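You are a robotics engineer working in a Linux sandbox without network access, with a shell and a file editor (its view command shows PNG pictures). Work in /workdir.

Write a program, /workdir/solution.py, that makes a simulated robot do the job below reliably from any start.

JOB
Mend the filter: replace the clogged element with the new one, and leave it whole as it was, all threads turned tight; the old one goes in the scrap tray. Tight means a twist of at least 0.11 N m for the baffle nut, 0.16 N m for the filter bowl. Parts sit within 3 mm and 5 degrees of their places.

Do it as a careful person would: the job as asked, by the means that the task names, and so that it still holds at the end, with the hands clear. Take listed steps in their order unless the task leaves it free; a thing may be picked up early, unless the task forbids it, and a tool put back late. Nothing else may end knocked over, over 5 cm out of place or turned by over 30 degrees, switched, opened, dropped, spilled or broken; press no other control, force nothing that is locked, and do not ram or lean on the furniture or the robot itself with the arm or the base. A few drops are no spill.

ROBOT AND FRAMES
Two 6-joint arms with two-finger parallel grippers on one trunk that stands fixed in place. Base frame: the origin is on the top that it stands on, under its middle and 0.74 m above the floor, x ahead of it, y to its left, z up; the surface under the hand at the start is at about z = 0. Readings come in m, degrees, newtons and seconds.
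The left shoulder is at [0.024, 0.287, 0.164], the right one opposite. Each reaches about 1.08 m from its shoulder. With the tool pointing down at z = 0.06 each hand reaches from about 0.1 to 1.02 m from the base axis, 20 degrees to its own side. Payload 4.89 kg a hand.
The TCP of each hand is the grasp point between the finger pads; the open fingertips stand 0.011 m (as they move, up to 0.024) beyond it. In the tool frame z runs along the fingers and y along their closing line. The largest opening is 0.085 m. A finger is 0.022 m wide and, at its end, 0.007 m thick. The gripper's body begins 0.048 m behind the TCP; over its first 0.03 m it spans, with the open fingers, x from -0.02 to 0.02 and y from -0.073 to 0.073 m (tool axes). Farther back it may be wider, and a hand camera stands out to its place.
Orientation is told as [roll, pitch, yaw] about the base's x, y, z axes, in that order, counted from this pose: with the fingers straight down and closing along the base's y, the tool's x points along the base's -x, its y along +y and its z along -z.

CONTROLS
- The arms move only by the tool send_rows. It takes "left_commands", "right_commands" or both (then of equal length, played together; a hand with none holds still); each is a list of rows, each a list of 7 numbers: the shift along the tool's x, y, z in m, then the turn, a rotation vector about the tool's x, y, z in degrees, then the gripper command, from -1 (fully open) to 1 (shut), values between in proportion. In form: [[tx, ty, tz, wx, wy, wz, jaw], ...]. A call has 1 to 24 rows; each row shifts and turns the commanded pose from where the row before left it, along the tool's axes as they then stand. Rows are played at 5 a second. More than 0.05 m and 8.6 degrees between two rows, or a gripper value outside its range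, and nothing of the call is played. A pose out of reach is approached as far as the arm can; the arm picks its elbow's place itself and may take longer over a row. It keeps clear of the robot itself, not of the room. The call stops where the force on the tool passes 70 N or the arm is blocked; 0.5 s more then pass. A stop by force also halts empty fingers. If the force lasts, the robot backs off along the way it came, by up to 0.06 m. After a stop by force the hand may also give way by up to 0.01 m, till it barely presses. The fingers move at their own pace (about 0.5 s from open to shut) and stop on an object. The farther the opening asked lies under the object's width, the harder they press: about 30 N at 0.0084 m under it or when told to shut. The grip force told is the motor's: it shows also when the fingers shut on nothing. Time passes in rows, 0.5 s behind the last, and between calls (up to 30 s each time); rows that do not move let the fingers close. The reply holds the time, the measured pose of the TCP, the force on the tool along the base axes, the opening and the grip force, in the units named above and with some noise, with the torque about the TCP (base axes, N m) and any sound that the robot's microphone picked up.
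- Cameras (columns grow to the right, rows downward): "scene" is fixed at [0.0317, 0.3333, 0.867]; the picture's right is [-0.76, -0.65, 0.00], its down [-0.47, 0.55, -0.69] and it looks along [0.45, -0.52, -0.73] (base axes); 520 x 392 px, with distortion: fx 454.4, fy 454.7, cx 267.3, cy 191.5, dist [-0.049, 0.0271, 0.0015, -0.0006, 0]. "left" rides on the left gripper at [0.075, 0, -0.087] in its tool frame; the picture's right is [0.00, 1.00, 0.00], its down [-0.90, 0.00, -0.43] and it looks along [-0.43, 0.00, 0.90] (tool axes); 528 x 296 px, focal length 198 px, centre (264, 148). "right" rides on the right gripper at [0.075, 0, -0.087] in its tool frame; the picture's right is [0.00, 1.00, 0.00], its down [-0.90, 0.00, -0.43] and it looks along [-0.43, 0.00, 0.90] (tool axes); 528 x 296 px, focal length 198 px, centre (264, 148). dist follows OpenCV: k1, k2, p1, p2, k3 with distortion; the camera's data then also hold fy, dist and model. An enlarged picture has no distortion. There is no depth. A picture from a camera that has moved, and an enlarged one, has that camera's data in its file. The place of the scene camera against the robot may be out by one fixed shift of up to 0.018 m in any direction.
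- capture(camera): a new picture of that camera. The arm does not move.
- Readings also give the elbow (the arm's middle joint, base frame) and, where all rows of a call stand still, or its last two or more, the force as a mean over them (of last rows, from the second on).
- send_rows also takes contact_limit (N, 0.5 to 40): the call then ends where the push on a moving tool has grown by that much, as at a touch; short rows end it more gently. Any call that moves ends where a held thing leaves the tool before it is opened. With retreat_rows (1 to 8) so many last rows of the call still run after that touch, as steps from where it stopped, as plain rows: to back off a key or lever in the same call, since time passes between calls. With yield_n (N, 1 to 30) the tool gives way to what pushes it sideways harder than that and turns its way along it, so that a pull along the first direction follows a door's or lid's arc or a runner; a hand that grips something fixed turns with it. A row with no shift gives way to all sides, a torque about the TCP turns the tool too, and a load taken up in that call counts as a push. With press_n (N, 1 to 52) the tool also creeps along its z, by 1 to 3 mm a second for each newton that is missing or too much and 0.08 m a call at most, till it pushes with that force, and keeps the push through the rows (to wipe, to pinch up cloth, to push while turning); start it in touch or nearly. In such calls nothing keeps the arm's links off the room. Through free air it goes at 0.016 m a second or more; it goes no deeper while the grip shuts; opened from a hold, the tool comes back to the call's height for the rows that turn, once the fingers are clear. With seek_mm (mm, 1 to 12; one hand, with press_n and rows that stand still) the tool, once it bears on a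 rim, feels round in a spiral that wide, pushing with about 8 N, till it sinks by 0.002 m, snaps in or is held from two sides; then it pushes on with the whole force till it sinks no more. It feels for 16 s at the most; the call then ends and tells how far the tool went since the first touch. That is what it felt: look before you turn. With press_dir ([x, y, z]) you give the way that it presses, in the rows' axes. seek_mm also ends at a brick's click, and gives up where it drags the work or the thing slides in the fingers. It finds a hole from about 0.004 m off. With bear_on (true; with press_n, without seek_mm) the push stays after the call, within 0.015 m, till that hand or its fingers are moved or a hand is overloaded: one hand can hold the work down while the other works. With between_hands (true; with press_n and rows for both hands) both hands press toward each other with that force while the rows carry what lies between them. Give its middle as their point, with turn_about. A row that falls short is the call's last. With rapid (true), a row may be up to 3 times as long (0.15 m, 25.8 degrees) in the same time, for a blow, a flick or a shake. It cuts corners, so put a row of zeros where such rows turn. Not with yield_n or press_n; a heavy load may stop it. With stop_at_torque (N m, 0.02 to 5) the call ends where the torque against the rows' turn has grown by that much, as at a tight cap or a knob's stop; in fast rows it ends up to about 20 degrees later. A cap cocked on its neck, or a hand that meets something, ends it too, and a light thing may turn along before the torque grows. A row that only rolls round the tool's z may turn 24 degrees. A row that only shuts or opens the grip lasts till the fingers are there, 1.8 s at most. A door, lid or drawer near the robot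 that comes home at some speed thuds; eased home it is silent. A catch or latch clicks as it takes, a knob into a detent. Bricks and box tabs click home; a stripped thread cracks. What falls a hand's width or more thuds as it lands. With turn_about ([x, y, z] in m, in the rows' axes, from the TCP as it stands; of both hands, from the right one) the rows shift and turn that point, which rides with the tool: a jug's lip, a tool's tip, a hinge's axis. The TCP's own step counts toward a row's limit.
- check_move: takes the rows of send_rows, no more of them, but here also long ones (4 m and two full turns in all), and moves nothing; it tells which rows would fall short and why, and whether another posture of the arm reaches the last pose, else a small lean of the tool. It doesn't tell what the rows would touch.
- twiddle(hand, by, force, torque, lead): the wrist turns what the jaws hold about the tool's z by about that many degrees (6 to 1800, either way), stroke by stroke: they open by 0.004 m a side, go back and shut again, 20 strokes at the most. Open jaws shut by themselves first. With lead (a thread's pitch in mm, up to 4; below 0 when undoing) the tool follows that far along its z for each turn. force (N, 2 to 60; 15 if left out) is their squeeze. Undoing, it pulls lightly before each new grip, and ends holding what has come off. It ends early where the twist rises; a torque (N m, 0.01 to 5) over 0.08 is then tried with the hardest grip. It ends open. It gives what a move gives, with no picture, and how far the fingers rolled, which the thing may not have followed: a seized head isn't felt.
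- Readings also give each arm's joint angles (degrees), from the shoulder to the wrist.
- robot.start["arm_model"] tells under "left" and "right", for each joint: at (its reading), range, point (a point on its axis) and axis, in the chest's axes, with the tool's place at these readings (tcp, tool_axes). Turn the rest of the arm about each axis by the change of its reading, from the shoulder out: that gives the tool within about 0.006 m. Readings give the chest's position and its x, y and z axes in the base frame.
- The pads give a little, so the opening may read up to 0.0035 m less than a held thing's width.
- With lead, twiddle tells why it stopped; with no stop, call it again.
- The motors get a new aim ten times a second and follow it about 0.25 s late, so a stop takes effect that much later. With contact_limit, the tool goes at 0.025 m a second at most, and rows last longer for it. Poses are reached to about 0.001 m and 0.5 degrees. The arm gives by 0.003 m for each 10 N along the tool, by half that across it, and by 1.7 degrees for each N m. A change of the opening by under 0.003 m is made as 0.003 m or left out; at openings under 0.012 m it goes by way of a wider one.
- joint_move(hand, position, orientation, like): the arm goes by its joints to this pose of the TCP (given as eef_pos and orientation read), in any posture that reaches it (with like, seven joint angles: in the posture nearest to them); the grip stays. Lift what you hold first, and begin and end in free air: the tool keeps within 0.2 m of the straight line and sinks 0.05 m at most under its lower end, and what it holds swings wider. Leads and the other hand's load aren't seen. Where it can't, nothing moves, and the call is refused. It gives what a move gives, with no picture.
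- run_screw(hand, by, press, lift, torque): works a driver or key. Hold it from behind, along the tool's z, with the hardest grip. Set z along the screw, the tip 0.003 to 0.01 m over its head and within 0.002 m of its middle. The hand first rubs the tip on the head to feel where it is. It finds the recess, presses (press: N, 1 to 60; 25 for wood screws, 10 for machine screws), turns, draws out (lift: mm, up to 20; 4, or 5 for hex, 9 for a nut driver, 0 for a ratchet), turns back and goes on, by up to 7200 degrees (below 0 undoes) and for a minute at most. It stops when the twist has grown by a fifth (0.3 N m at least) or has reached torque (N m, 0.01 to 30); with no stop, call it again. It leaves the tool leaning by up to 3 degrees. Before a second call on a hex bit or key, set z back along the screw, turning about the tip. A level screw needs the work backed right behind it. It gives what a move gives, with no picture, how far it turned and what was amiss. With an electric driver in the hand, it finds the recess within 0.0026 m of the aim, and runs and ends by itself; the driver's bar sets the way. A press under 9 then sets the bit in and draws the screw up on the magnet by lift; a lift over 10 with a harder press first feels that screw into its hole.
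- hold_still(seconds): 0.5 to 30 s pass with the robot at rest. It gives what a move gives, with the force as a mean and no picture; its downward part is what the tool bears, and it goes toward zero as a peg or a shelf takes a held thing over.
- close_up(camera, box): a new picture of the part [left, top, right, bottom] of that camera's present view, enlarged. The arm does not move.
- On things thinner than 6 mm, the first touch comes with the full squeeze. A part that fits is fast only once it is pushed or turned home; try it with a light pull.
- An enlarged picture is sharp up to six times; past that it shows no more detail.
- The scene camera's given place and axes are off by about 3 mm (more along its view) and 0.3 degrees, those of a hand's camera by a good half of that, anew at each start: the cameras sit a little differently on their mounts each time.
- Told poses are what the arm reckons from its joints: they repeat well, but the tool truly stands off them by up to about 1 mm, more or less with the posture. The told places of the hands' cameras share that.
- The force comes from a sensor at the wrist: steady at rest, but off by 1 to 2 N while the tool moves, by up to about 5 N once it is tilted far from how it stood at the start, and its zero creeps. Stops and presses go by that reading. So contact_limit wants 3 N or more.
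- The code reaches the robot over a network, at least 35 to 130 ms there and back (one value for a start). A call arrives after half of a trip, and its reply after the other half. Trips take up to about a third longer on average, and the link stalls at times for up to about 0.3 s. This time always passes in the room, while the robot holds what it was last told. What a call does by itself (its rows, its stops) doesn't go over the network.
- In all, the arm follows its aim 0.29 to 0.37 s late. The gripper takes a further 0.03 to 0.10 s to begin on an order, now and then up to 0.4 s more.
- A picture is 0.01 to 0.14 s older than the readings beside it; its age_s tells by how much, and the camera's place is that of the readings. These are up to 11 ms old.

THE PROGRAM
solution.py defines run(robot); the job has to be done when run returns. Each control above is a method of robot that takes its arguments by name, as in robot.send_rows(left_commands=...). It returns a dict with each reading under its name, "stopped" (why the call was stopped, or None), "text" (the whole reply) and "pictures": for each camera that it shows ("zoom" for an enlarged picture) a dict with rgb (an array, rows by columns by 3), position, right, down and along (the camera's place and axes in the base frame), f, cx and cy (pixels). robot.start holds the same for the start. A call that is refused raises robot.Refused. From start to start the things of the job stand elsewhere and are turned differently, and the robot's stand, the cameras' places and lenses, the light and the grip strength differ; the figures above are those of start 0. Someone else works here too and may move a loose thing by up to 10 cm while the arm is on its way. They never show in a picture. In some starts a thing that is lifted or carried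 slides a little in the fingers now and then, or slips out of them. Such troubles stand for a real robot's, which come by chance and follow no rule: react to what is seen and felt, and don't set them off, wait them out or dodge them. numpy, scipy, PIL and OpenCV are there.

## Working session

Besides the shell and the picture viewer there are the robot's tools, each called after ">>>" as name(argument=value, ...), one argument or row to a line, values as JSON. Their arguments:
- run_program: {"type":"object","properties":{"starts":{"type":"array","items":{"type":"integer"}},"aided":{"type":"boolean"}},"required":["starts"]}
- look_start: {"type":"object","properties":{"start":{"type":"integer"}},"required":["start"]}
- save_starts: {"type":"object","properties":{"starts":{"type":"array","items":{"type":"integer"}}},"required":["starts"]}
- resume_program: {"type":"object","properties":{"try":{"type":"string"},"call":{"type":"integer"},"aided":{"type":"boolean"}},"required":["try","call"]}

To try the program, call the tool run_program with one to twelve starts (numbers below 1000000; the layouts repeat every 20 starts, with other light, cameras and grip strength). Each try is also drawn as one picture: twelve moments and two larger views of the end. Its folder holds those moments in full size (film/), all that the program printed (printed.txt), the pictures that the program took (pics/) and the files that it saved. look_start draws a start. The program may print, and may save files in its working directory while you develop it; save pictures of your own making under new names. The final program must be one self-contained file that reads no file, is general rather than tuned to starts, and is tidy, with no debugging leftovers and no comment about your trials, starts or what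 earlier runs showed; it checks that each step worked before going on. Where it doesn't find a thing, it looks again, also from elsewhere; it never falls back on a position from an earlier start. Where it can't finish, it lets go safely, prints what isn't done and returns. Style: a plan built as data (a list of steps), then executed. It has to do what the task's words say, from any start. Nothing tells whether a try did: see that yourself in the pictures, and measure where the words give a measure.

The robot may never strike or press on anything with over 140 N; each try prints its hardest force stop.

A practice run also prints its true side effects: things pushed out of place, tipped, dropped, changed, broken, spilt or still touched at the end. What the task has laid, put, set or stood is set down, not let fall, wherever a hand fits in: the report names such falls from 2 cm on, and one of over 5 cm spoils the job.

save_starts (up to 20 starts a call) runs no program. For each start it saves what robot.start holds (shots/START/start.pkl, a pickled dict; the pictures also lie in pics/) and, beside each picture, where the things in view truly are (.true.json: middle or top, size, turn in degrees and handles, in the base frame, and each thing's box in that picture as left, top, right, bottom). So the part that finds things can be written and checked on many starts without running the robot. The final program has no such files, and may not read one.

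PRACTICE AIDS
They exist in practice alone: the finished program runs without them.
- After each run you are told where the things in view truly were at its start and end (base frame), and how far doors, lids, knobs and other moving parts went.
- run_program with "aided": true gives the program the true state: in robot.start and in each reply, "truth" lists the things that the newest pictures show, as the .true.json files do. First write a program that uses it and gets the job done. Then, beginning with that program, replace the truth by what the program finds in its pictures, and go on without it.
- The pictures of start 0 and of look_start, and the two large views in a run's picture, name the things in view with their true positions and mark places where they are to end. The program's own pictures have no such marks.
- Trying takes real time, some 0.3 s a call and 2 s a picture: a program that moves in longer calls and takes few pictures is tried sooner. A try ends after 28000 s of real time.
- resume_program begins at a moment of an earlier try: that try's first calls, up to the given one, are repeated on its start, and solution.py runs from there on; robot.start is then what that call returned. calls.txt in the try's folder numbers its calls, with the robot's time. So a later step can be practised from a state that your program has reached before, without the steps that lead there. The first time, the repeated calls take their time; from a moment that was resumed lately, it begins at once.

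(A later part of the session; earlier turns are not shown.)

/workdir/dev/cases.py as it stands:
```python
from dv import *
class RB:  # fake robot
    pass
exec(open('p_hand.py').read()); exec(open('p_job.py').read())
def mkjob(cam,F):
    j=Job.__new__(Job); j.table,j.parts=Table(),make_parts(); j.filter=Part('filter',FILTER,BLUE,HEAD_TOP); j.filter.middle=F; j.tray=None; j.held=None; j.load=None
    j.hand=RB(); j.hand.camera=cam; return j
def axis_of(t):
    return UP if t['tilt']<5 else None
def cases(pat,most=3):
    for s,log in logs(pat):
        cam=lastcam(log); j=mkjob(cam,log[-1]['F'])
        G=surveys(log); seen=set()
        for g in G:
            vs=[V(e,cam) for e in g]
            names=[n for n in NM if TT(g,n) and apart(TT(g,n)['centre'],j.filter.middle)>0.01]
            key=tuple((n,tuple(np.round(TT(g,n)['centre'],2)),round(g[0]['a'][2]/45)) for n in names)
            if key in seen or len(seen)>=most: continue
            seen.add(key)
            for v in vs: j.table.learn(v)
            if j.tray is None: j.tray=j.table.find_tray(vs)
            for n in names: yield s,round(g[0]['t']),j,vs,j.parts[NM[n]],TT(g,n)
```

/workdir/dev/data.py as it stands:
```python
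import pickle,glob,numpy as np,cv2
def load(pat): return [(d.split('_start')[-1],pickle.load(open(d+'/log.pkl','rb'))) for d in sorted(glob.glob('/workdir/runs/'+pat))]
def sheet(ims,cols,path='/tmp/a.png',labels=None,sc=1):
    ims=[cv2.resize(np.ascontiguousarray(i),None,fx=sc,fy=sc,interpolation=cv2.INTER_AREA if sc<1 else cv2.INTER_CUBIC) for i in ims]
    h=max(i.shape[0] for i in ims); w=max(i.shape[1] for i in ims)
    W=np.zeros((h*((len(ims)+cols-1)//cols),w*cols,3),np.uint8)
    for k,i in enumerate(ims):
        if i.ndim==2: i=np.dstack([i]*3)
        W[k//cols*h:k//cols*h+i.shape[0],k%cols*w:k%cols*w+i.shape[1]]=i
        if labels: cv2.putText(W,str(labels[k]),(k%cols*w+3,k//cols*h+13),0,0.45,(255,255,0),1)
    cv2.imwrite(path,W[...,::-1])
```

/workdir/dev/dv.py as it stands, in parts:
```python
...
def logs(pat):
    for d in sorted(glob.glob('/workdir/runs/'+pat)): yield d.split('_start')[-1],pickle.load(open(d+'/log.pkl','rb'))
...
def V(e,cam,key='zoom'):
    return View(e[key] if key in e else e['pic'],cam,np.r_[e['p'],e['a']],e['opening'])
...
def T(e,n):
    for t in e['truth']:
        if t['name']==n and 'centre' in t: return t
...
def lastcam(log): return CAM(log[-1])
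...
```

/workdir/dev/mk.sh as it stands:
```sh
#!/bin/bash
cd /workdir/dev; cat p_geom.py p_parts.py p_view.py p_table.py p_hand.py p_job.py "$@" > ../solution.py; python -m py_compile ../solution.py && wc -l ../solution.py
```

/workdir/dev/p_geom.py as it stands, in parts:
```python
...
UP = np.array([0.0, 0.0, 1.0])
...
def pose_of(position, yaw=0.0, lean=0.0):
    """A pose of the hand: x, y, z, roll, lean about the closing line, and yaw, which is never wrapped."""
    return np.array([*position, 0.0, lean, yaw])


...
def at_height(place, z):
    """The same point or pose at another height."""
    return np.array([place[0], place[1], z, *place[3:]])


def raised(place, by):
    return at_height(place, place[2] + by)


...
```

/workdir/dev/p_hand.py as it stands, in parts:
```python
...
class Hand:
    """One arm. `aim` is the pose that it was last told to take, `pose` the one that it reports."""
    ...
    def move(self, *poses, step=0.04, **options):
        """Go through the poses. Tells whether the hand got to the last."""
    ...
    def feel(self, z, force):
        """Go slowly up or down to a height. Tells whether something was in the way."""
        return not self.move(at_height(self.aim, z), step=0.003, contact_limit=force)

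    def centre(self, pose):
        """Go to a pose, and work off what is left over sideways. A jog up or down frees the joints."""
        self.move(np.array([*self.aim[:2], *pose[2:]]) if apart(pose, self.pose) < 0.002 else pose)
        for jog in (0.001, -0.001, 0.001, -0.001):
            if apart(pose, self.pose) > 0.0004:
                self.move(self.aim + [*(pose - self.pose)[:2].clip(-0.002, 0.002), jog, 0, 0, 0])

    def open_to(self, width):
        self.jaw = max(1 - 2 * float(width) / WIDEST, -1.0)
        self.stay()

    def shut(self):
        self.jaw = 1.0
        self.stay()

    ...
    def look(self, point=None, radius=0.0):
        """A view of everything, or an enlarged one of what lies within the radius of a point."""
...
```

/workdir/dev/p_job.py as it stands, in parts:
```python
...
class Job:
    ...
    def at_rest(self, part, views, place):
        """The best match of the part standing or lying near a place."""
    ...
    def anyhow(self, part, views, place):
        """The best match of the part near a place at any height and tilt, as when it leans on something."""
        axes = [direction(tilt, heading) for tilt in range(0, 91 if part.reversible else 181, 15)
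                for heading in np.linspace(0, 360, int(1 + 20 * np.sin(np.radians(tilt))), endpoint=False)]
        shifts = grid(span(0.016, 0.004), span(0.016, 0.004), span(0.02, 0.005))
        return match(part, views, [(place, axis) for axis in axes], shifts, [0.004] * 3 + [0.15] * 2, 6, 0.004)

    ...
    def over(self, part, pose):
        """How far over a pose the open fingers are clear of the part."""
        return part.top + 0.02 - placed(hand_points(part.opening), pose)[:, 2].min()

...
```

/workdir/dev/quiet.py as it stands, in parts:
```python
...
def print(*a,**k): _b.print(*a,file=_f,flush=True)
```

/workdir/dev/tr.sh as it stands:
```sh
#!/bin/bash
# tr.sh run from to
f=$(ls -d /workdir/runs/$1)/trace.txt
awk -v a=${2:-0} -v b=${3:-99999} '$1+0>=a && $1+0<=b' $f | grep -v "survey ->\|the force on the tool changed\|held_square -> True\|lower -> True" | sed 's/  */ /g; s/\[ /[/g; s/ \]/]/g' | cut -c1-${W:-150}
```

```bash
cd /workdir/dev && W=170 ./tr.sh 026_start79 620 860 | grep -v "anyhow"; W=170 ./tr.sh 026_start79 1290 1404; W=170 ./tr.sh 026_start74 480 560;  W=250 ./tr.sh 026_start70 555 580; grep -h PRESS ../runs/026_start70/trace.txt | cut -c200-900
```

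```text
 623.4 confirm -> [0.3054 0.1778 0.022] err [0.4 -0.2 -0.] tilt 0/0 q 0.75
 623.4 carry_out put_on fitted new element
 623.4 pick_up new element
 630.2 approach -> [0.2117 0.0209 0.0405 0. 0. -15.] 
 631.3 confirm RAISES Astray 
 631.3 pick_up RAISES Astray 
 631.3 find new element
 667.4 search new element <7>
 684.1 inspect -> ([0.2059 0.0415 0.0181] [0. 0. 1.] 0.484) err [-0.1 -0.5 0.1] tilt 0/0
 693.8 inspect -> ([0.5451 -0.5956 0.0149] [0.8319 0.003 0.5549] 0.590) err [339.1 -637.6 -3.1] tilt 56/0
 693.8 search -> [0.5451 -0.5956 0.0149] err [339.1 -637.6 -3.1] tilt 56/0 q 0.59
 693.8 pick_up new element
 705.3 approach -> [0.5359 -0.5956 0.0241 0. -45. 0.21] 
 706.3 confirm RAISES Astray 
 706.3 pick_up RAISES Astray 
 706.3 find new element
 744.3 search new element <7>
 762.5 inspect -> ([0.2059 0.0414 0.0184] [0. 0. 1.] 0.475) err [-0.1 -0.6 0.4] tilt 0/0
 772.6 inspect -> ([0.5478 -0.6164 0.0113] [0.8318 0.0006 0.5551] 0.613) err [341.8 -658.4 -6.7] tilt 56/0
 772.6 search -> [0.5478 -0.6164 0.0113] err [341.8 -658.4 -6.7] tilt 56/0 q 0.61
 772.6 pick_up new element
 785.1 approach -> [0.5413 -0.6164 0.0226 0. -30. 0.0427] 
 786.1 confirm RAISES Astray 
 786.1 pick_up RAISES Astray 
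 786.1 find new element
 823.9 search new element <7>
 841.1 inspect -> ([0.2059 0.0416 0.0181] [0. -0. 1.] 0.512) err [-0.1 -0.4 0.1] tilt 0/0
 841.1 search -> [0.2059 0.0416 0.0181] err [-0.1 -0.4 0.1] tilt 0/0 q 0.15
 841.1 pick_up new element
 845.9 approach -> [0.2059 0.0416 0.0401 0. 0. 0.] 
 846.9 confirm -> [0.2061 0.0415 0.0181] err [0.1 -0.5 0.1] tilt 0/0 q 0.75
 850.0 confirm -> [0.2061 0.0413 0.0181] err [0.1 -0.7 0.1] tilt 0/0 q 0.76
 859.4 measure_load -> True [-0.1 -0. 21.9] [-0. -0. -1.] err [-0. -0.7 0.4] tilt 0/0 q 0.68
 859.4 yaw_as_it_was -> 0.000 
1291.4 STOP send_rows stopped in row 6 (right hand): the held thing left the tool; the commanded pose is now the [0.3279, -0.011, 0.1917] [-1.8, 1.1, -0.4]
1291.4 SOUND heard: thud
1291.4 find guard
1325.7 search guard <7>
1337.8 inspect -> ([0.1208 -0.0466 0.0295] [0. 0. 1.] 0.827) err [-0.2 -0.6 0.5] tilt 0/0
1337.8 search -> [0.1208 -0.0466 0.0295] err [-0.2 -0.6 0.5] tilt 0/0 q 0.15
1337.8 pick_up guard
1344.1 approach -> [0.1208 -0.0466 0.0485 0. 0. 30.] 
1345.1 confirm -> [0.1211 -0.0463 0.0295] err [0.1 -0.3 0.5] tilt 0/0 q 0.67
1350.0 confirm -> [0.1211 -0.046 0.0295] err [0.1 0. 0.5] tilt 0/0 q 0.68
1362.4 measure_load -> True [0.6 -0.1 19.3] [-0. 0. -1.] err [-0.1 -0.1 0.] tilt 0/0 q 0.67
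1363.6 yaw_as_it_was -> -20.436 
1373.5 measure_load -> True [0.5 -0.1 19.4] [-0. 0. -1.] err [-0.5 0.1 0.4] tilt 0/0 q 0.73
1373.5 slide_on guard
1387.0 slide_on -> True 
1396.2 SOUND heard: snap
1400.2 snap_home -> tight True
1401.3 confirm -> [0.3478 -0.0007 0.065] err [-0.2 -0.7 0.] tilt 0/0 q 0.70
 487.3 measure_load -> True [-0.3 0. 22.2] [-0. 0. -1.] err [0.2 0. 0.4] tilt 0/0 q 0.73
 493.8 approach -> [0.1848 0.1316 0.0442 0. -0. -30.] 
 502.1 confirm -> [0.1846 0.1312 0.022] err [0.6 0.2 0.] tilt 0/0 q 0.77
 502.1 carry_out put_on fitted new element
 502.1 pick_up new element
 503.1 noreach# 1 right hand would fall short: row 3 (row 3: the arm would meet the other arm; short by 0.0 m and 5.0 degrees; another posture of the arm reaches the la
 509.7 approach -> [0.2339 -0.1362 0.0401 0. -15. -75.] 
 510.8 confirm -> [0.2352 -0.1396 0.0185] err [0.2 0.4 0.5] tilt 0/0 q 0.82
 514.4 confirm -> [0.235 -0.1393 0.0185] err [-0. 0.7 0.5] tilt 0/0 q 0.80
 522.4 measure_load -> True [2. 0. 22.6] [-0.26 0. -0.97] err [-0.5 0.6 0.] tilt 0/0 q 0.69
 522.4 held_square -> False 
 522.4 park
 523.6 measure_load -> True [1.9 -0. 22.8] [-0.26 0. -0.97] err [-0.5 0.4 -0.1] tilt 0/0 q 0.74
 527.5 approach -> [0.2715 -0.108 0.0405 0. -14.7916 -30.] 
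 533.7 confirm -> [0.2736 -0.1106 0.018] err [-0.4 0.4 -0.] tilt 0/0 q 0.82
 533.7 pick_up new element
 539.6 approach -> [0.2736 -0.1106 0.04 0. 0. -45.] 
 540.8 confirm -> [0.2736 -0.1105 0.018] err [-0.4 0.5 -0.] tilt 0/0 q 0.77
 543.7 confirm -> [0.2735 -0.1103 0.018] err [-0.5 0.7 0.] tilt 0/0 q 0.78
 554.1 measure_load -> True [-0.5 -0. 23.4] [-0. 0. -1.] err [0.1 0. -0.4] tilt 0/0 q 0.71
 554.1 yaw_as_it_was -> 0.000 
 559.7 measure_load -> True [-0.2 0. 23.3] [0. 0. -1.] err [0.1 -0.1 -0.1] tilt 0/0 q 0.67
 559.7 slide_on new element
 571.9 STOP send_rows stopped in row 4 (right hand): it sank and bears again, or is held from two sides; the com [0.2978, -0.0511, 0.0863] [0.2, 1.7, 0.8]
 571.9 PRESS ['t: 571.9', 'right_eef_pos: [0.2978, -0.0511, 0.0863]', 'right_orientation: [0.5, -0.3, -0.2]', 'right_force: [0.2, 1.7, 0.8]', 'right_mean force: [-0.71, 0.03, 2.79]', 'right_wrist_torque: [-0.03, -0.01, 0.0]', 'right_opening: 0.03', '
 576.6 slide_on -> True 
torque: [-0.03, -0.01, 0.0]', 'right_opening: 0.03', 'right_grasp_force: 29.8', "right joints allow a turn about the tool's z of: [130.0, -210.0]", 'the right tool went since the first touch: [-0.0008, -0.001, 0.0]', 'head pan, tilt: [-5.1, 62.3]', 'stopped in row 4 (right hand): it sank and bears again, or is held from two sides; the commanded pose is now the measured one']
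```

```bash
cd /workdir/dev && python - <<'E'
from dv import *
for s,log in logs('026_start*'):
    print(s,[(e['tag'][:4],T(e,'bowl guard')['yaw'],T(e,'bowl guard')['tilt']) for e in log[-5:] if T(e,'bowl guard')])
E
grep -n "^[0-9]* 190\." ../runs/026_start79/calls.txt; grep -h "snap\|slide_on guard" -A1 ../runs/026_start7[45]/trace.txt | cut -c1-60,120-200 | tail -16
```

```text
70 [('conf', -90.0, 0), ('meas', -90.0, 0), ('?', -90.0, 0), ('meas', -90.0, 0), ('conf', -91.0, 0)]
71 [('conf', -90.0, 0), ('meas', -90.0, 0), ('?', -90.0, 0), ('meas', -89.0, 0), ('conf', -89.0, 0)]
72 [('conf', -90.0, 0), ('meas', -90.0, 0), ('?', -90.0, 0), ('meas', -90.0, 0), ('conf', -90.0, 0)]
73 [('conf', -90.0, 0), ('meas', -90.0, 0), ('?', -90.0, 0), ('meas', -90.0, 0), ('conf', -90.0, 0)]
74 [('conf', -90.0, 0), ('meas', -90.0, 0), ('?', -90.0, 0), ('meas', -84.0, 0), ('conf', -84.0, 0)]
75 [('conf', -90.0, 0), ('meas', -90.0, 0), ('?', -90.0, 0), ('meas', -90.0, 0), ('conf', -84.0, 0)]
76 [('conf', -90.0, 0), ('meas', -90.0, 0), ('?', -90.0, 0), ('meas', -90.0, 0), ('conf', -90.0, 0)]
77 [('conf', -90.0, 0), ('meas', -90.0, 0), ('?', -90.0, 0), ('meas', -89.0, 0), ('conf', -89.0, 0)]
78 [('conf', -90.0, 0), ('meas', -90.0, 0), ('?', -90.0, 0), ('meas', -90.0, 0), ('conf', -90.0, 0)]
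79 [('conf', -99.0, 0), ('meas', -99.0, 0), ('?', -99.0, 0), ('meas', -149.0, 0), ('conf', -149.0, 0)]
82 [('conf', -90.0, 0), ('meas', -90.0, 0), ('?', -90.0, 0), ('meas', -89.0, 0), ('conf', -89.0, 0)]
85 [('conf', -90.0, 0), ('meas', -90.0, 0), ('?', -90.0, 0), ('meas', -88.0, 0), ('conf', -88.0, 0)]
164:164 190.1 s hold_still
165:165 190.1 s close_up
 924.9   slide_on guard
 938.7    STOP send_rows stopped in row 5 (right hand): the 2984, -0.0003, 0.0868] [0.3, 0.6, 1.3]
--
 949.7   SOUND heard: snap
 953.1   snap_home ->  tight True
 954.2   confirm ->  [0.2979 0.0001 0.0652] err [-0.1  0.1  
--
1080.6   slide_on guard
1094.8    STOP send_rows stopped in row 5 (right hand): the 3484, -0.1503, 0.0863] [0.1, 0.1, 1.5]
--
1102.3   SOUND heard: snap
1105.3   snap_home ->  tight True
1106.3   confirm ->  [ 0.3481 -0.1505  0.065 ] err [ 0.1 -0.
```

```bash
cd /workdir/dev && cat > probe.py <<'E'

class _R:
    def __init__(s,r):
        s.r=r; s.start=dict(r.hold_still(seconds=0.5)); s.start['pictures']={k:r.capture(camera=k)['pictures'][k] for k in('left','right')}; s.Refused=r.Refused
    def __getattr__(s,n): return getattr(s.r,n)
def run(robot):
    from PIL import Image
    h=Hand(_R(robot),'right'); G=np.array([0.235,-0.065,0.029]); F=np.array([0.348,0,0])
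    def tr(tag,pt=None):
        v=h.look(pt,0.045); Image.fromarray(v.rgb.astype(np.uint8)).save(f'{tag}.png')
        print(tag,h.pose.round(4),h.opening,h.sounds,[(t['centre'],t['yaw'],t['tilt']) for t in robot.capture(camera='right')['truth'] if 'guard' in t['name']])
    h.open_to(0.08); h.move(at_height(h.aim,0.15)); h.move(pose_of(at_height(G,0.15))); h.move(pose_of(at_height(G,0.10))); tr('a',G)
    h.centre(pose_of(at_height(G,0.048))); h.shut(); h.move(raised(h.aim,0.14),step=0.012); tr('b',h.pose[:3]-0.019*UP)
    h.centre(pose_of(at_height(F,0.188))); h.centre(pose_of(at_height(F,0.188))); print(h.feel(0.075,4),h.pose)
    h.open_to(0.079); h.move(at_height(h.aim,0.131)); tr('c',at_height(F,0.065))
    h.open_to(0.0511); h.centre(pose_of(at_height(F,0.1303))); h.move(pose_of(at_height(F,0.1073)),step=0.002,contact_limit=25); print(h.pose,h.sounds)
    h.move(at_height(h.aim,0.117)); h.open_to(0.079); h.move(at_height(h.aim,0.135)); tr('d',at_height(F,0.065))
E
./mk.sh probe.py
```

```text
1170 ../solution.py
```

>>> resume_program(
  try="026_start79",
  call=165,
  aided=true,
)

```text
start 79: the program ran to its end; ended at 232 s after 37 calls; force stops 0; side effects: none; picture: runs/027_start79/film.png
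truly, at the start (base frame, m): new element middle [0.212, 0.021, 0.018], turned 83.0 degrees; filter bowl middle [0.348, 0.0, 0.081], turned -90.0 degrees; bowl guard middle [0.348, 0.0, 0.065], turned -90.0 degrees; scrap tray top [0.309, 0.18, 0.004], turned -58.0 degrees; filter leaflet middle [0.552, 0.028, 0.133], turned -91.0 degrees; scrap tray middle [0.309, 0.18, 0.015], turned -58.0 degrees; pallet leaflet middle [0.627, -0.45, 0.133], turned -90.0 degrees; pallet plate middle [0.318, -0.25, 0.022], turned -86.0 degrees
truly, at the end (base frame, m): new element middle [0.206, 0.042, 0.018], turned 74.0 degrees; filter bowl middle [0.348, 0.0, 0.081], turned -90.0 degrees; bowl guard middle [0.347, 0.0, 0.065], turned -117.0 degrees; scrap tray top [0.309, 0.18, 0.004], turned -58.0 degrees; filter leaflet middle [0.552, 0.028, 0.133], turned -91.0 degrees; scrap tray middle [0.309, 0.18, 0.015], turned -58.0 degrees; pallet plate middle [0.318, -0.25, 0.022], turned -86.0 degrees; pallet foot middle [0.248, -0.41, 0.021], turned -90.0 degrees
a [ 0.2348 -0.0653  0.1003  0.      0.2    -0.2   ] 0.0788  [([0.235, -0.065, 0.029], -117.0, 180)]
b [ 0.2349 -0.0651  0.1885  0.      0.3    -0.2   ] 0.0568  [([0.235, -0.065, 0.169], -117.0, 180)]
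True [ 3.476e-01 -3.000e-04  8.400e-02  0.000e+00  3.000e-01 -2.000e-01]
c [ 0.3472 -0.0004  0.1313  0.      0.3    -0.2   ] 0.0788  [([0.347, 0.0, 0.065], -117.0, 180)]
[ 0.348  -0.0004  0.1135  0.1    -0.3    -0.2   ] 
d [ 0.3476 -0.0009  0.135   0.     -0.2     0.3   ] 0.0788  [([0.347, 0.0, 0.065], -117.0, 180)]
```

```bash
cd /workdir/dev && python - <<'E'
from dv import *
from PIL import Image
L=dict(logs('026_start79'))['79']
es=[e for e in L if round(e['t']) in (155,175,1345,1374)]
ims=[np.array(Image.open(f'../runs/027_start79/{k}.png')) for k in 'ab']+[e['zoom']['rgb'] for e in es[2:]+es[:2]]
sheet(ims,2,labels=['flipped','flipped','upright','upright','lying','lying'],sc=1.3)
E
```

```text
(no output)
```

View /tmp/a.png

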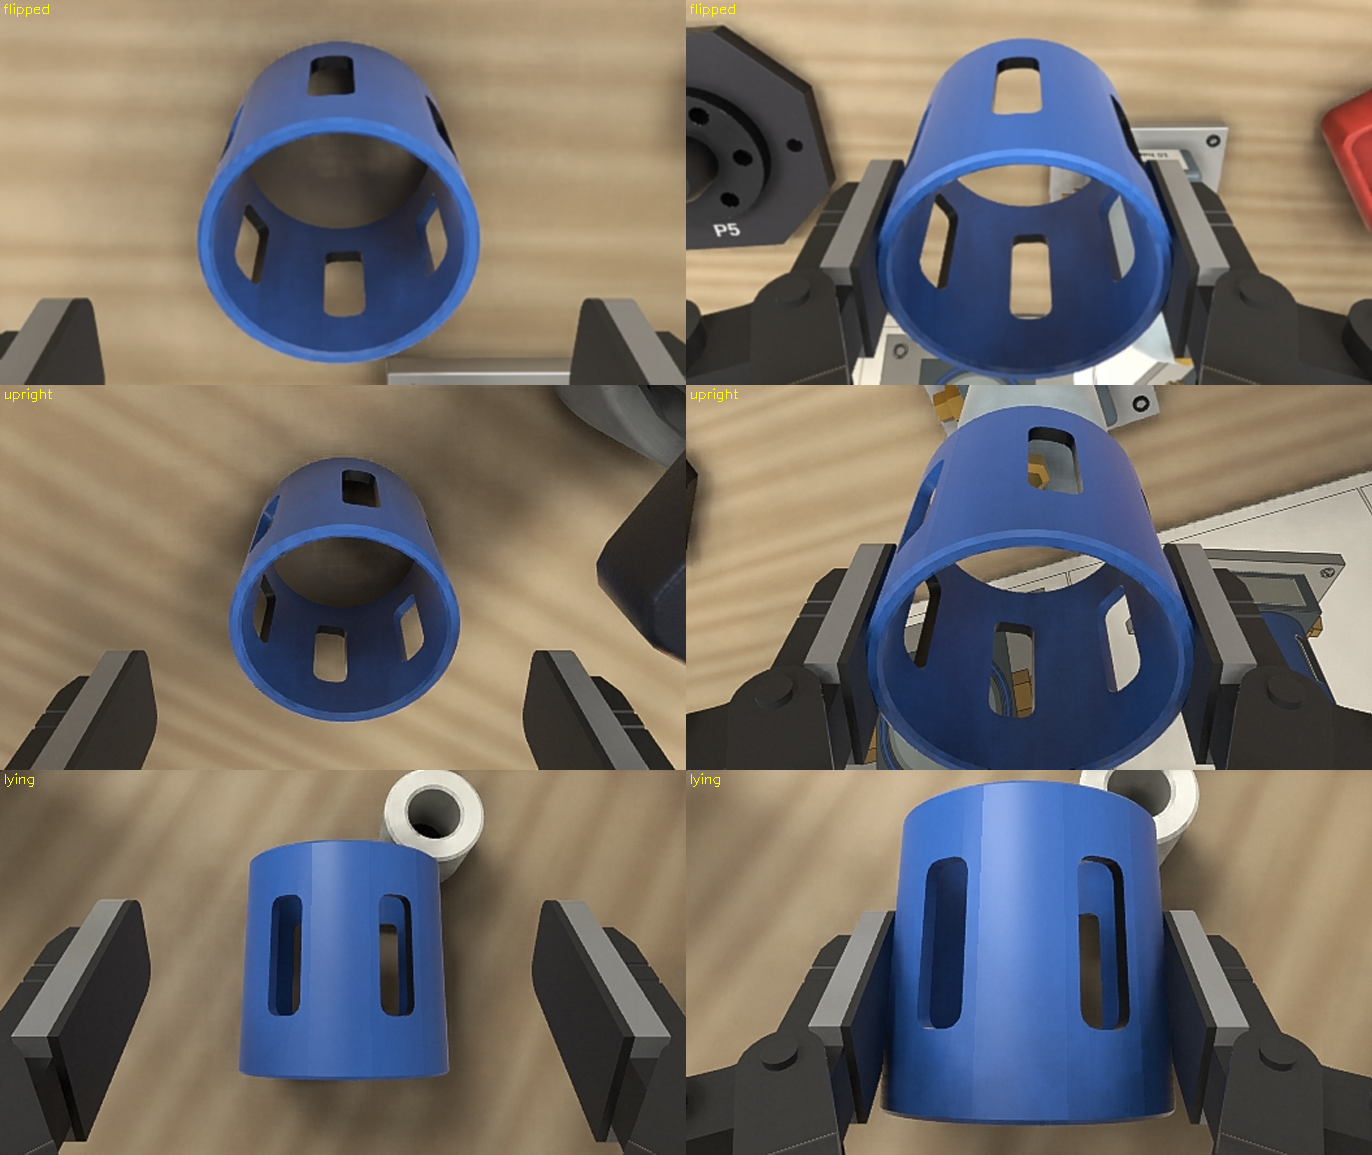

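```bash
cd /workdir/dev && cat > t4.py <<'E'
from cases import *
ims=[];lab=[]
for s,log in logs('026_start7[59]'):
    cam=lastcam(log); j=mkjob(cam,log[-1]['F']); p=j.parts['new element']
    es=[e for e in log if e['tag']=='inspect']
    for k in range(0,len(es)-2,3):
        g=es[k:k+3]; vs=[V(e,cam) for e in g]; place=g[0]['args'][0]
        if g[0]['step']=='take_off' or g[0]['t']>1300: continue
        r=j.at_rest(p,vs,place); f=j.anyhow(p,vs,place)
        print(s,round(g[0]['t']),place,r[0],round(r[2],2),f[0],round(f[2],2))
        b=r if r[2]+0.08>f[2] else f
        if len(ims)<15 and round(g[0]['t']) not in range(750,900): ims+=[over(v,[(p,b[0],b[1])],1) for v in vs]; lab+=[f'{s} {b[2]:.2f}']*3
sheet(ims,3,labels=lab,sc=0.8)
E
python t4.py
```

```text
75 74 [ 0.35   -0.515   0.0135] [ 0.3358 -0.5411  0.0201] 0.41 [ 0.3318 -0.5178  0.0253] 0.64
75 595 [ 0.35   -0.515   0.0135] [ 0.3343 -0.5241  0.0149] 0.2 [ 0.3323 -0.5186  0.0244] 0.64
75 659 [ 0.39   -0.23    0.0252] [ 0.3904 -0.2271  0.0189] 0.54 [ 0.3904 -0.2271  0.0189] 0.55
79 72 [0.21   0.02   0.0252] [0.2117 0.0209 0.0185] 0.51 [0.2117 0.0209 0.0185] 0.52
79 679 [0.205  0.04   0.0252] [0.2059 0.0415 0.0181] 0.48 [0.2059 0.0415 0.018 ] 0.48
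79 692 [ 0.53   -0.6     0.0135] [ 0.5452 -0.5783  0.015 ] 0.16 [ 0.5451 -0.5956  0.0149] 0.59
79 756 [0.205  0.04   0.0252] [0.2059 0.0414 0.0184] 0.48 [0.2059 0.0414 0.0183] 0.48
79 770 [ 0.53   -0.6     0.0252] [ 0.5465 -0.5829  0.0214] 0.31 [ 0.5478 -0.6164  0.0113] 0.61
79 835 [0.205  0.04   0.0252] [0.2059 0.0416 0.0181] 0.51 [0.2059 0.0415 0.018 ] 0.54
```

View /tmp/a.png

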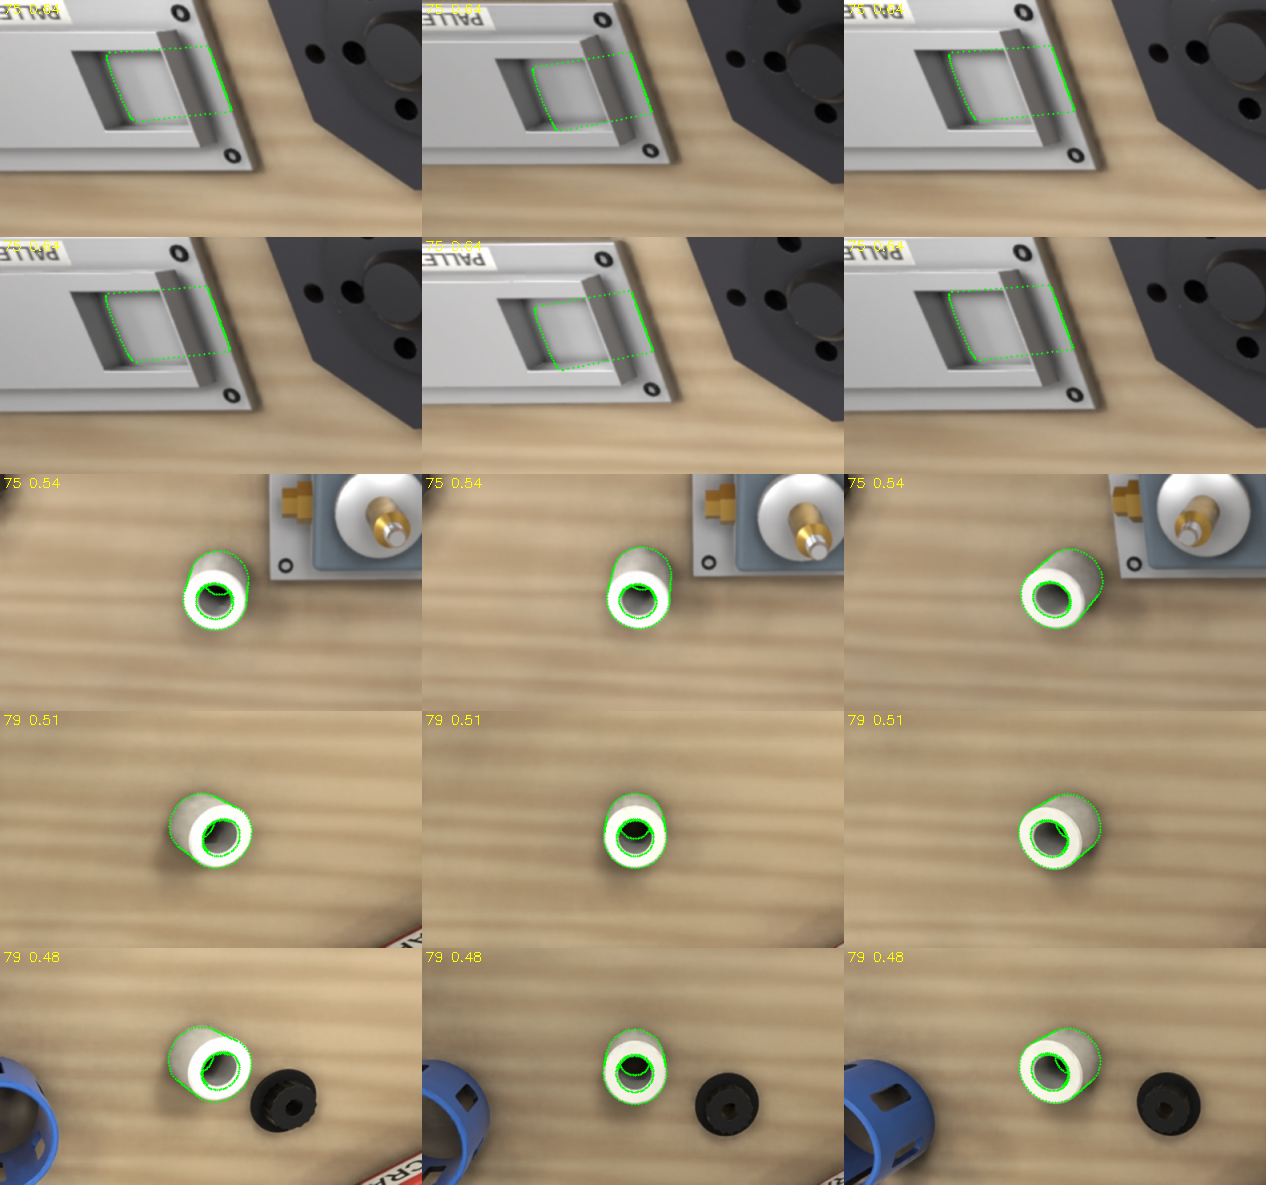

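```bash
cd /workdir/dev; ls; wc -l p_*.py; cat mk.sh; cat p_geom.py p_parts.py
```

```text
an.sh
cases.py
data.py
dv.py
e1.py
e10.py
e11.py
e12.py
e13.py
e14.py
e15.py
e2.py
e3.py
e4.py
e5.py
e6.py
e7.py
e8.py
e9.py
ed.py
lib0.py
lib1.py
mk.sh
mont.py
mounts.pkl
nodrop.py
p_geom.py
p_hand.py
p_job.py
p_parts.py
p_table.py
p_view.py
probe.py
quiet.py
shapefit.py
t1.py
t2.py
t3.py
t4.py
tr.sh
trace.py
v1.py
v10.py
v11.py
v12.py
v13.py
v2.py
v3.py
v4.py
v5.py
v6.py
v7.py
v8.py
v9.py
vis.py
  152 p_geom.py
  111 p_hand.py
  537 p_job.py
   78 p_parts.py
   88 p_table.py
  187 p_view.py
 1153 total
#!/bin/bash
cd /workdir/dev; cat p_geom.py p_parts.py p_view.py p_table.py p_hand.py p_job.py "$@" > ../solution.py; python -m py_compile ../solution.py && wc -l ../solution.py
"""Replace the element of the air filter with the right hand and its camera."""
from dataclasses import dataclass, field

import cv2
import numpy as np
from scipy import ndimage
from scipy.spatial.transform import Rotation

UP = np.array([0.0, 0.0, 1.0])
FINGERS_DOWN = np.diag([-1.0, 1.0, -1.0])
WIDEST = 0.085


class Trouble(Exception):
    """A step cannot be finished."""


class Astray(Exception):
    """A part is not where it was thought to be."""


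# ---------------------------------------------------------------- geometry

def unit(v):
    return v / np.maximum(np.linalg.norm(v, axis=-1, keepdims=True), 1e-12)


def turned(vector):
    return Rotation.from_rotvec(vector).as_matrix()


def pose_of(position, yaw=0.0, lean=0.0):
    """A pose of the hand: x, y, z, roll, lean about the closing line, and yaw, which is never wrapped."""
    return np.array([*position, 0.0, lean, yaw])


def axes_of(pose):
    return Rotation.from_euler("xyz", pose[..., 3:], degrees=True).as_matrix() @ FINGERS_DOWN


def placed(points, poses):
    """Points of the tool frame in the base frame, for one pose or several."""
    return points @ np.swapaxes(axes_of(poses), -1, -2) + poses[..., None, :3]


def spaced(poses, step, turn):
    """The same way, in steps of at most this length and this turn."""
    way = [poses[0]]
    for a, b in zip(poses, poses[1:]):
        count = int(max(np.linalg.norm((b - a)[:3]) / step, np.linalg.norm((b - a)[3:]) / turn) + 0.999)
        way += [a + (b - a) * (k + 1) / count for k in range(count)]
    return np.array(way)


def at_height(place, z):
    """The same point or pose at another height."""
    return np.array([place[0], place[1], z, *place[3:]])


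def raised(place, by):
    return at_height(place, place[2] + by)


def apart(a, b):
    """Level distance between points."""
    return np.linalg.norm(np.asarray(a)[..., :2] - np.asarray(b)[..., :2], axis=-1)


def direction(tilt, heading):
    tilt, heading = np.radians([tilt, heading])
    return np.array([np.sin(tilt) * np.cos(heading), np.sin(tilt) * np.sin(heading), np.cos(tilt)])


def tilt_of(axis):
    return np.degrees(np.arccos(np.clip(axis[2], -1, 1)))


def frame_about(axis):
    side = unit(np.cross(UP if abs(axis[2]) < 0.9 else [0.0, 1.0, 0.0], axis))
    return np.stack([side, np.cross(axis, side), axis], axis=1)


def span(reach, step):
    return np.arange(-round(reach / step), round(reach / step) + 1) * step


def grid(xs, ys, zs):
    return np.stack(np.meshgrid(xs, ys, zs, indexing="ij"), axis=-1).reshape(-1, 3)


class Shape:
    """A body of revolution about its middle. The section is a list of corners
    (radius in mm, height in mm, shows as a line), outward along the bottom first."""

    CELLS = 4000

    def __init__(self, section):
        section = np.array(section, float)
        corners = section[:, :2] / 1000
        self.radius, self.height = corners.max(axis=0)
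        self.solid = np.zeros((int(self.height * self.CELLS) + 4, int(self.radius * self.CELLS) + 4), np.uint8)
        cv2.fillPoly(self.solid, [np.round(corners * self.CELLS + [0, 1]).astype(np.int32)], 1)
        self.solid = cv2.erode(self.solid, np.ones((3, 3), np.uint8))
        self.corners = corners - [0, self.height / 2]
        rings = []
        for a, b, sharp in zip(self.corners, np.roll(self.corners, -1, axis=0), np.roll(section[:, 2], -1)):
            if a[0] > 0 or b[0] > 0:
                normal = unit(np.array([b[1] - a[1], a[0] - b[0]]))
                shares = np.linspace(0, 1, int(np.linalg.norm(b - a) / 0.002) + 2)
                rings += [[*(a + t * (b - a)), *normal, sharp * (t == 1)] for t in shares]
        self.rings = np.array(rings)

    def depth_below(self, axis):
        """How far the lowest point lies under the middle."""
        return np.max(self.corners[:, 0] * np.hypot(axis[0], axis[1]) - self.corners[:, 1] * axis[2])

    def surface(self, middle, axis):
        """Points all over it."""
        angles = np.linspace(0, 2 * np.pi, 32, endpoint=False)
        r, z = self.rings[::2, :2, None].transpose(1, 0, 2)
        points = np.stack([r * np.cos(angles), r * np.sin(angles), z + 0 * angles], axis=-1)
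        return points.reshape(-1, 3) @ frame_about(axis).T + middle

    def hidden(self, points, eye):
        path = points[:, None] + unit(eye - points)[:, None] * np.arange(0.001, 0.08, 0.001)[:, None]
        rows = np.round((path[..., 2] + self.height / 2) * self.CELLS + 1).astype(int)
        columns = np.round(np.hypot(path[..., 0], path[..., 1]) * self.CELLS).astype(int)
        last_row, last_column = np.array(self.solid.shape) - 1
        return self.solid[rows.clip(0, last_row), columns.clip(0, last_column)].any(axis=1)

    def outline(self, middle, axis, eye):
        """Points on the edges seen from the eye, each with the normal of the plane through edge and eye."""
        frame = frame_about(axis)
        eye = (eye - middle) @ frame
        r, z, out, up, sharp = self.rings.T
        angles = np.linspace(0, 2 * np.pi, 60, endpoint=False)
        spokes = np.stack([np.cos(angles), np.sin(angles), 0 * angles], axis=1)
        facing = out[:, None] * (spokes @ eye - r[:, None]) + (up * (eye[2] - z))[:, None] > 0
        following = np.roll(facing, -1, axis=0)
        i, j = np.nonzero((r[:, None] > 0) & ((facing != following) | (facing & (sharp[:, None] > 0))))
        points = spokes[j] * r[i, None] + UP * z[i, None]
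        normals = unit(np.cross(np.cross(UP, spokes[j]), eye - points))
        grazing = (r - up * (eye[2] - z) / np.maximum(out, 1e-6)) / max(np.hypot(eye[0], eye[1]), 1e-6)
        k = np.nonzero((np.abs(grazing) < 1) & (out > 0.1))[0]
        for side in (-1, 1):
            angles = np.arctan2(eye[1], eye[0]) + side * np.arccos(grazing[k])
            spokes = np.stack([np.cos(angles), np.sin(angles), 0 * angles], axis=1)
            points = np.vstack([points, spokes * r[k, None] + UP * z[k, None]])
            normals = np.vstack([normals, spokes * out[k, None] + UP * up[k, None]])
        seen = ~self.hidden(points, eye)
        return points[seen] @ frame.T + middle, normals[seen] @ frame.T



# ---------------------------------------------------------------- the parts

@dataclass(eq=False)
class Part:
    """What a part is like (metres, degrees, N m), and where it was last seen."""

    name: str
    shape: Shape
    colour: tuple               # ranges of redness, blueness and lightness against the bare table
    seat: float                 # height of its underside when it sits in the filter
    hold: float = 0.0           # height over its underside at which the pads take it
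    rests: tuple = (0, 90)      # tilts at which it stays put on the table
    reversible: bool = False
    snaps: bool = False
    pitch: float = 0.0
    turns: int = 0
    torque: float = 0.0
    tight: bool = False
    middle: np.ndarray = None
    axis: np.ndarray = field(default_factory=UP.copy)

    @property
    def dark(self):
        return self.colour[2][1] < -0.5

    @property
    def bottom(self):
        return self.middle[2] - self.shape.depth_below(self.axis)

    @property
    def top(self):
        return self.middle[2] + self.shape.depth_below(-self.axis)

    @property
    def upright(self):
        return tilt_of(self.axis) < 4

    @property
    def opening(self):
        """How far the fingers open to pass it."""
        return 2 * self.shape.radius + 0.022

    def settle(self, middle, axis):
        self.middle, self.axis = middle, -axis if self.reversible and axis[2] < 0 else axis


BLUE = ((-0.80, -0.08), (0.33, 1.00), (-1.8, 0.4))
GREY = ((-0.26, -0.14), (0.16, 0.30), (-0.5, 0.9))
BLACK = ((-0.19, -0.01), (0.05, 0.29), (-3.0, -0.75))
BROWN = ((0.05, 0.42), (-0.32, -0.04), (-1.5, 0.1))
WHITE = ((-0.15, -0.06), (0.08, 0.20), (-0.5, 1.0))
RED = ((0.45, 1.60), (-0.20, 0.40), (-2.0, 0.3))
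BARE = ((-0.05, 0.05), (-0.05, 0.06), (-0.9, 0.6))

DOME = [(24.55, 62, 0), (22.1, 72, 0), (13.6, 78.5, 0), (4.5, 80, 1), (4.4, 87.2, 0), (3.2, 89, 0), (0, 89, 0)]
GUARD_WALL = [(27.8, 0, 0), (28.5, 0.7, 0), (28.5, 57, 0), (27.6, 58, 0), (25.7, 58, 0), (25.4, 57.3, 0)]
FILTER = Shape([(0, 0, 0), *GUARD_WALL, (24.55, 56, 0), *DOME])
GUARD = Shape([(25.4, 0.7, 0), (25.7, 0, 0), *GUARD_WALL])
BOWL = Shape([(0, 0, 0), (24.55, 0, 1), *DOME])
NUT = Shape([(0, 0, 0), (16.7, 0, 0), (16.9, 0.3, 0), (16.9, 2.2, 0), (16.5, 3, 0), (11.7, 3, 0), (11.5, 15, 0),
             (0, 15, 0)])
ELEMENT = Shape([(8.05, 1.3, 0), (8.9, 0, 1), (14.2, 0, 0), (15.03, 0.8, 0), (15.03, 34.8, 0), (14.1, 36, 0),
                 (8.9, 36, 1), (8.05, 34.7, 0)])
HEAD_TOP, HEAD_REACH, STUD_TOP = 0.036, 0.065, 0.091
TRAY_FLOOR, TRAY_RIM = 0.004, 0.03


def make_parts():
    parts = [
        Part("guard", GUARD, BLUE, 0.036, hold=0.035, reversible=True, snaps=True),
        Part("bowl", BOWL, GREY, 0.036, hold=0.041, pitch=0.002, turns=3, torque=0.3),
        Part("nut", NUT, BLACK, 0.081, hold=0.0155, rests=(0, 112, 180), pitch=0.00125, turns=6, torque=0.2),
        Part("old element", ELEMENT, BROWN, 0.045, hold=0.027, reversible=True),
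        Part("new element", ELEMENT, WHITE, 0.045, hold=0.027, reversible=True),
    ]
    return {part.name: part for part in parts}
```

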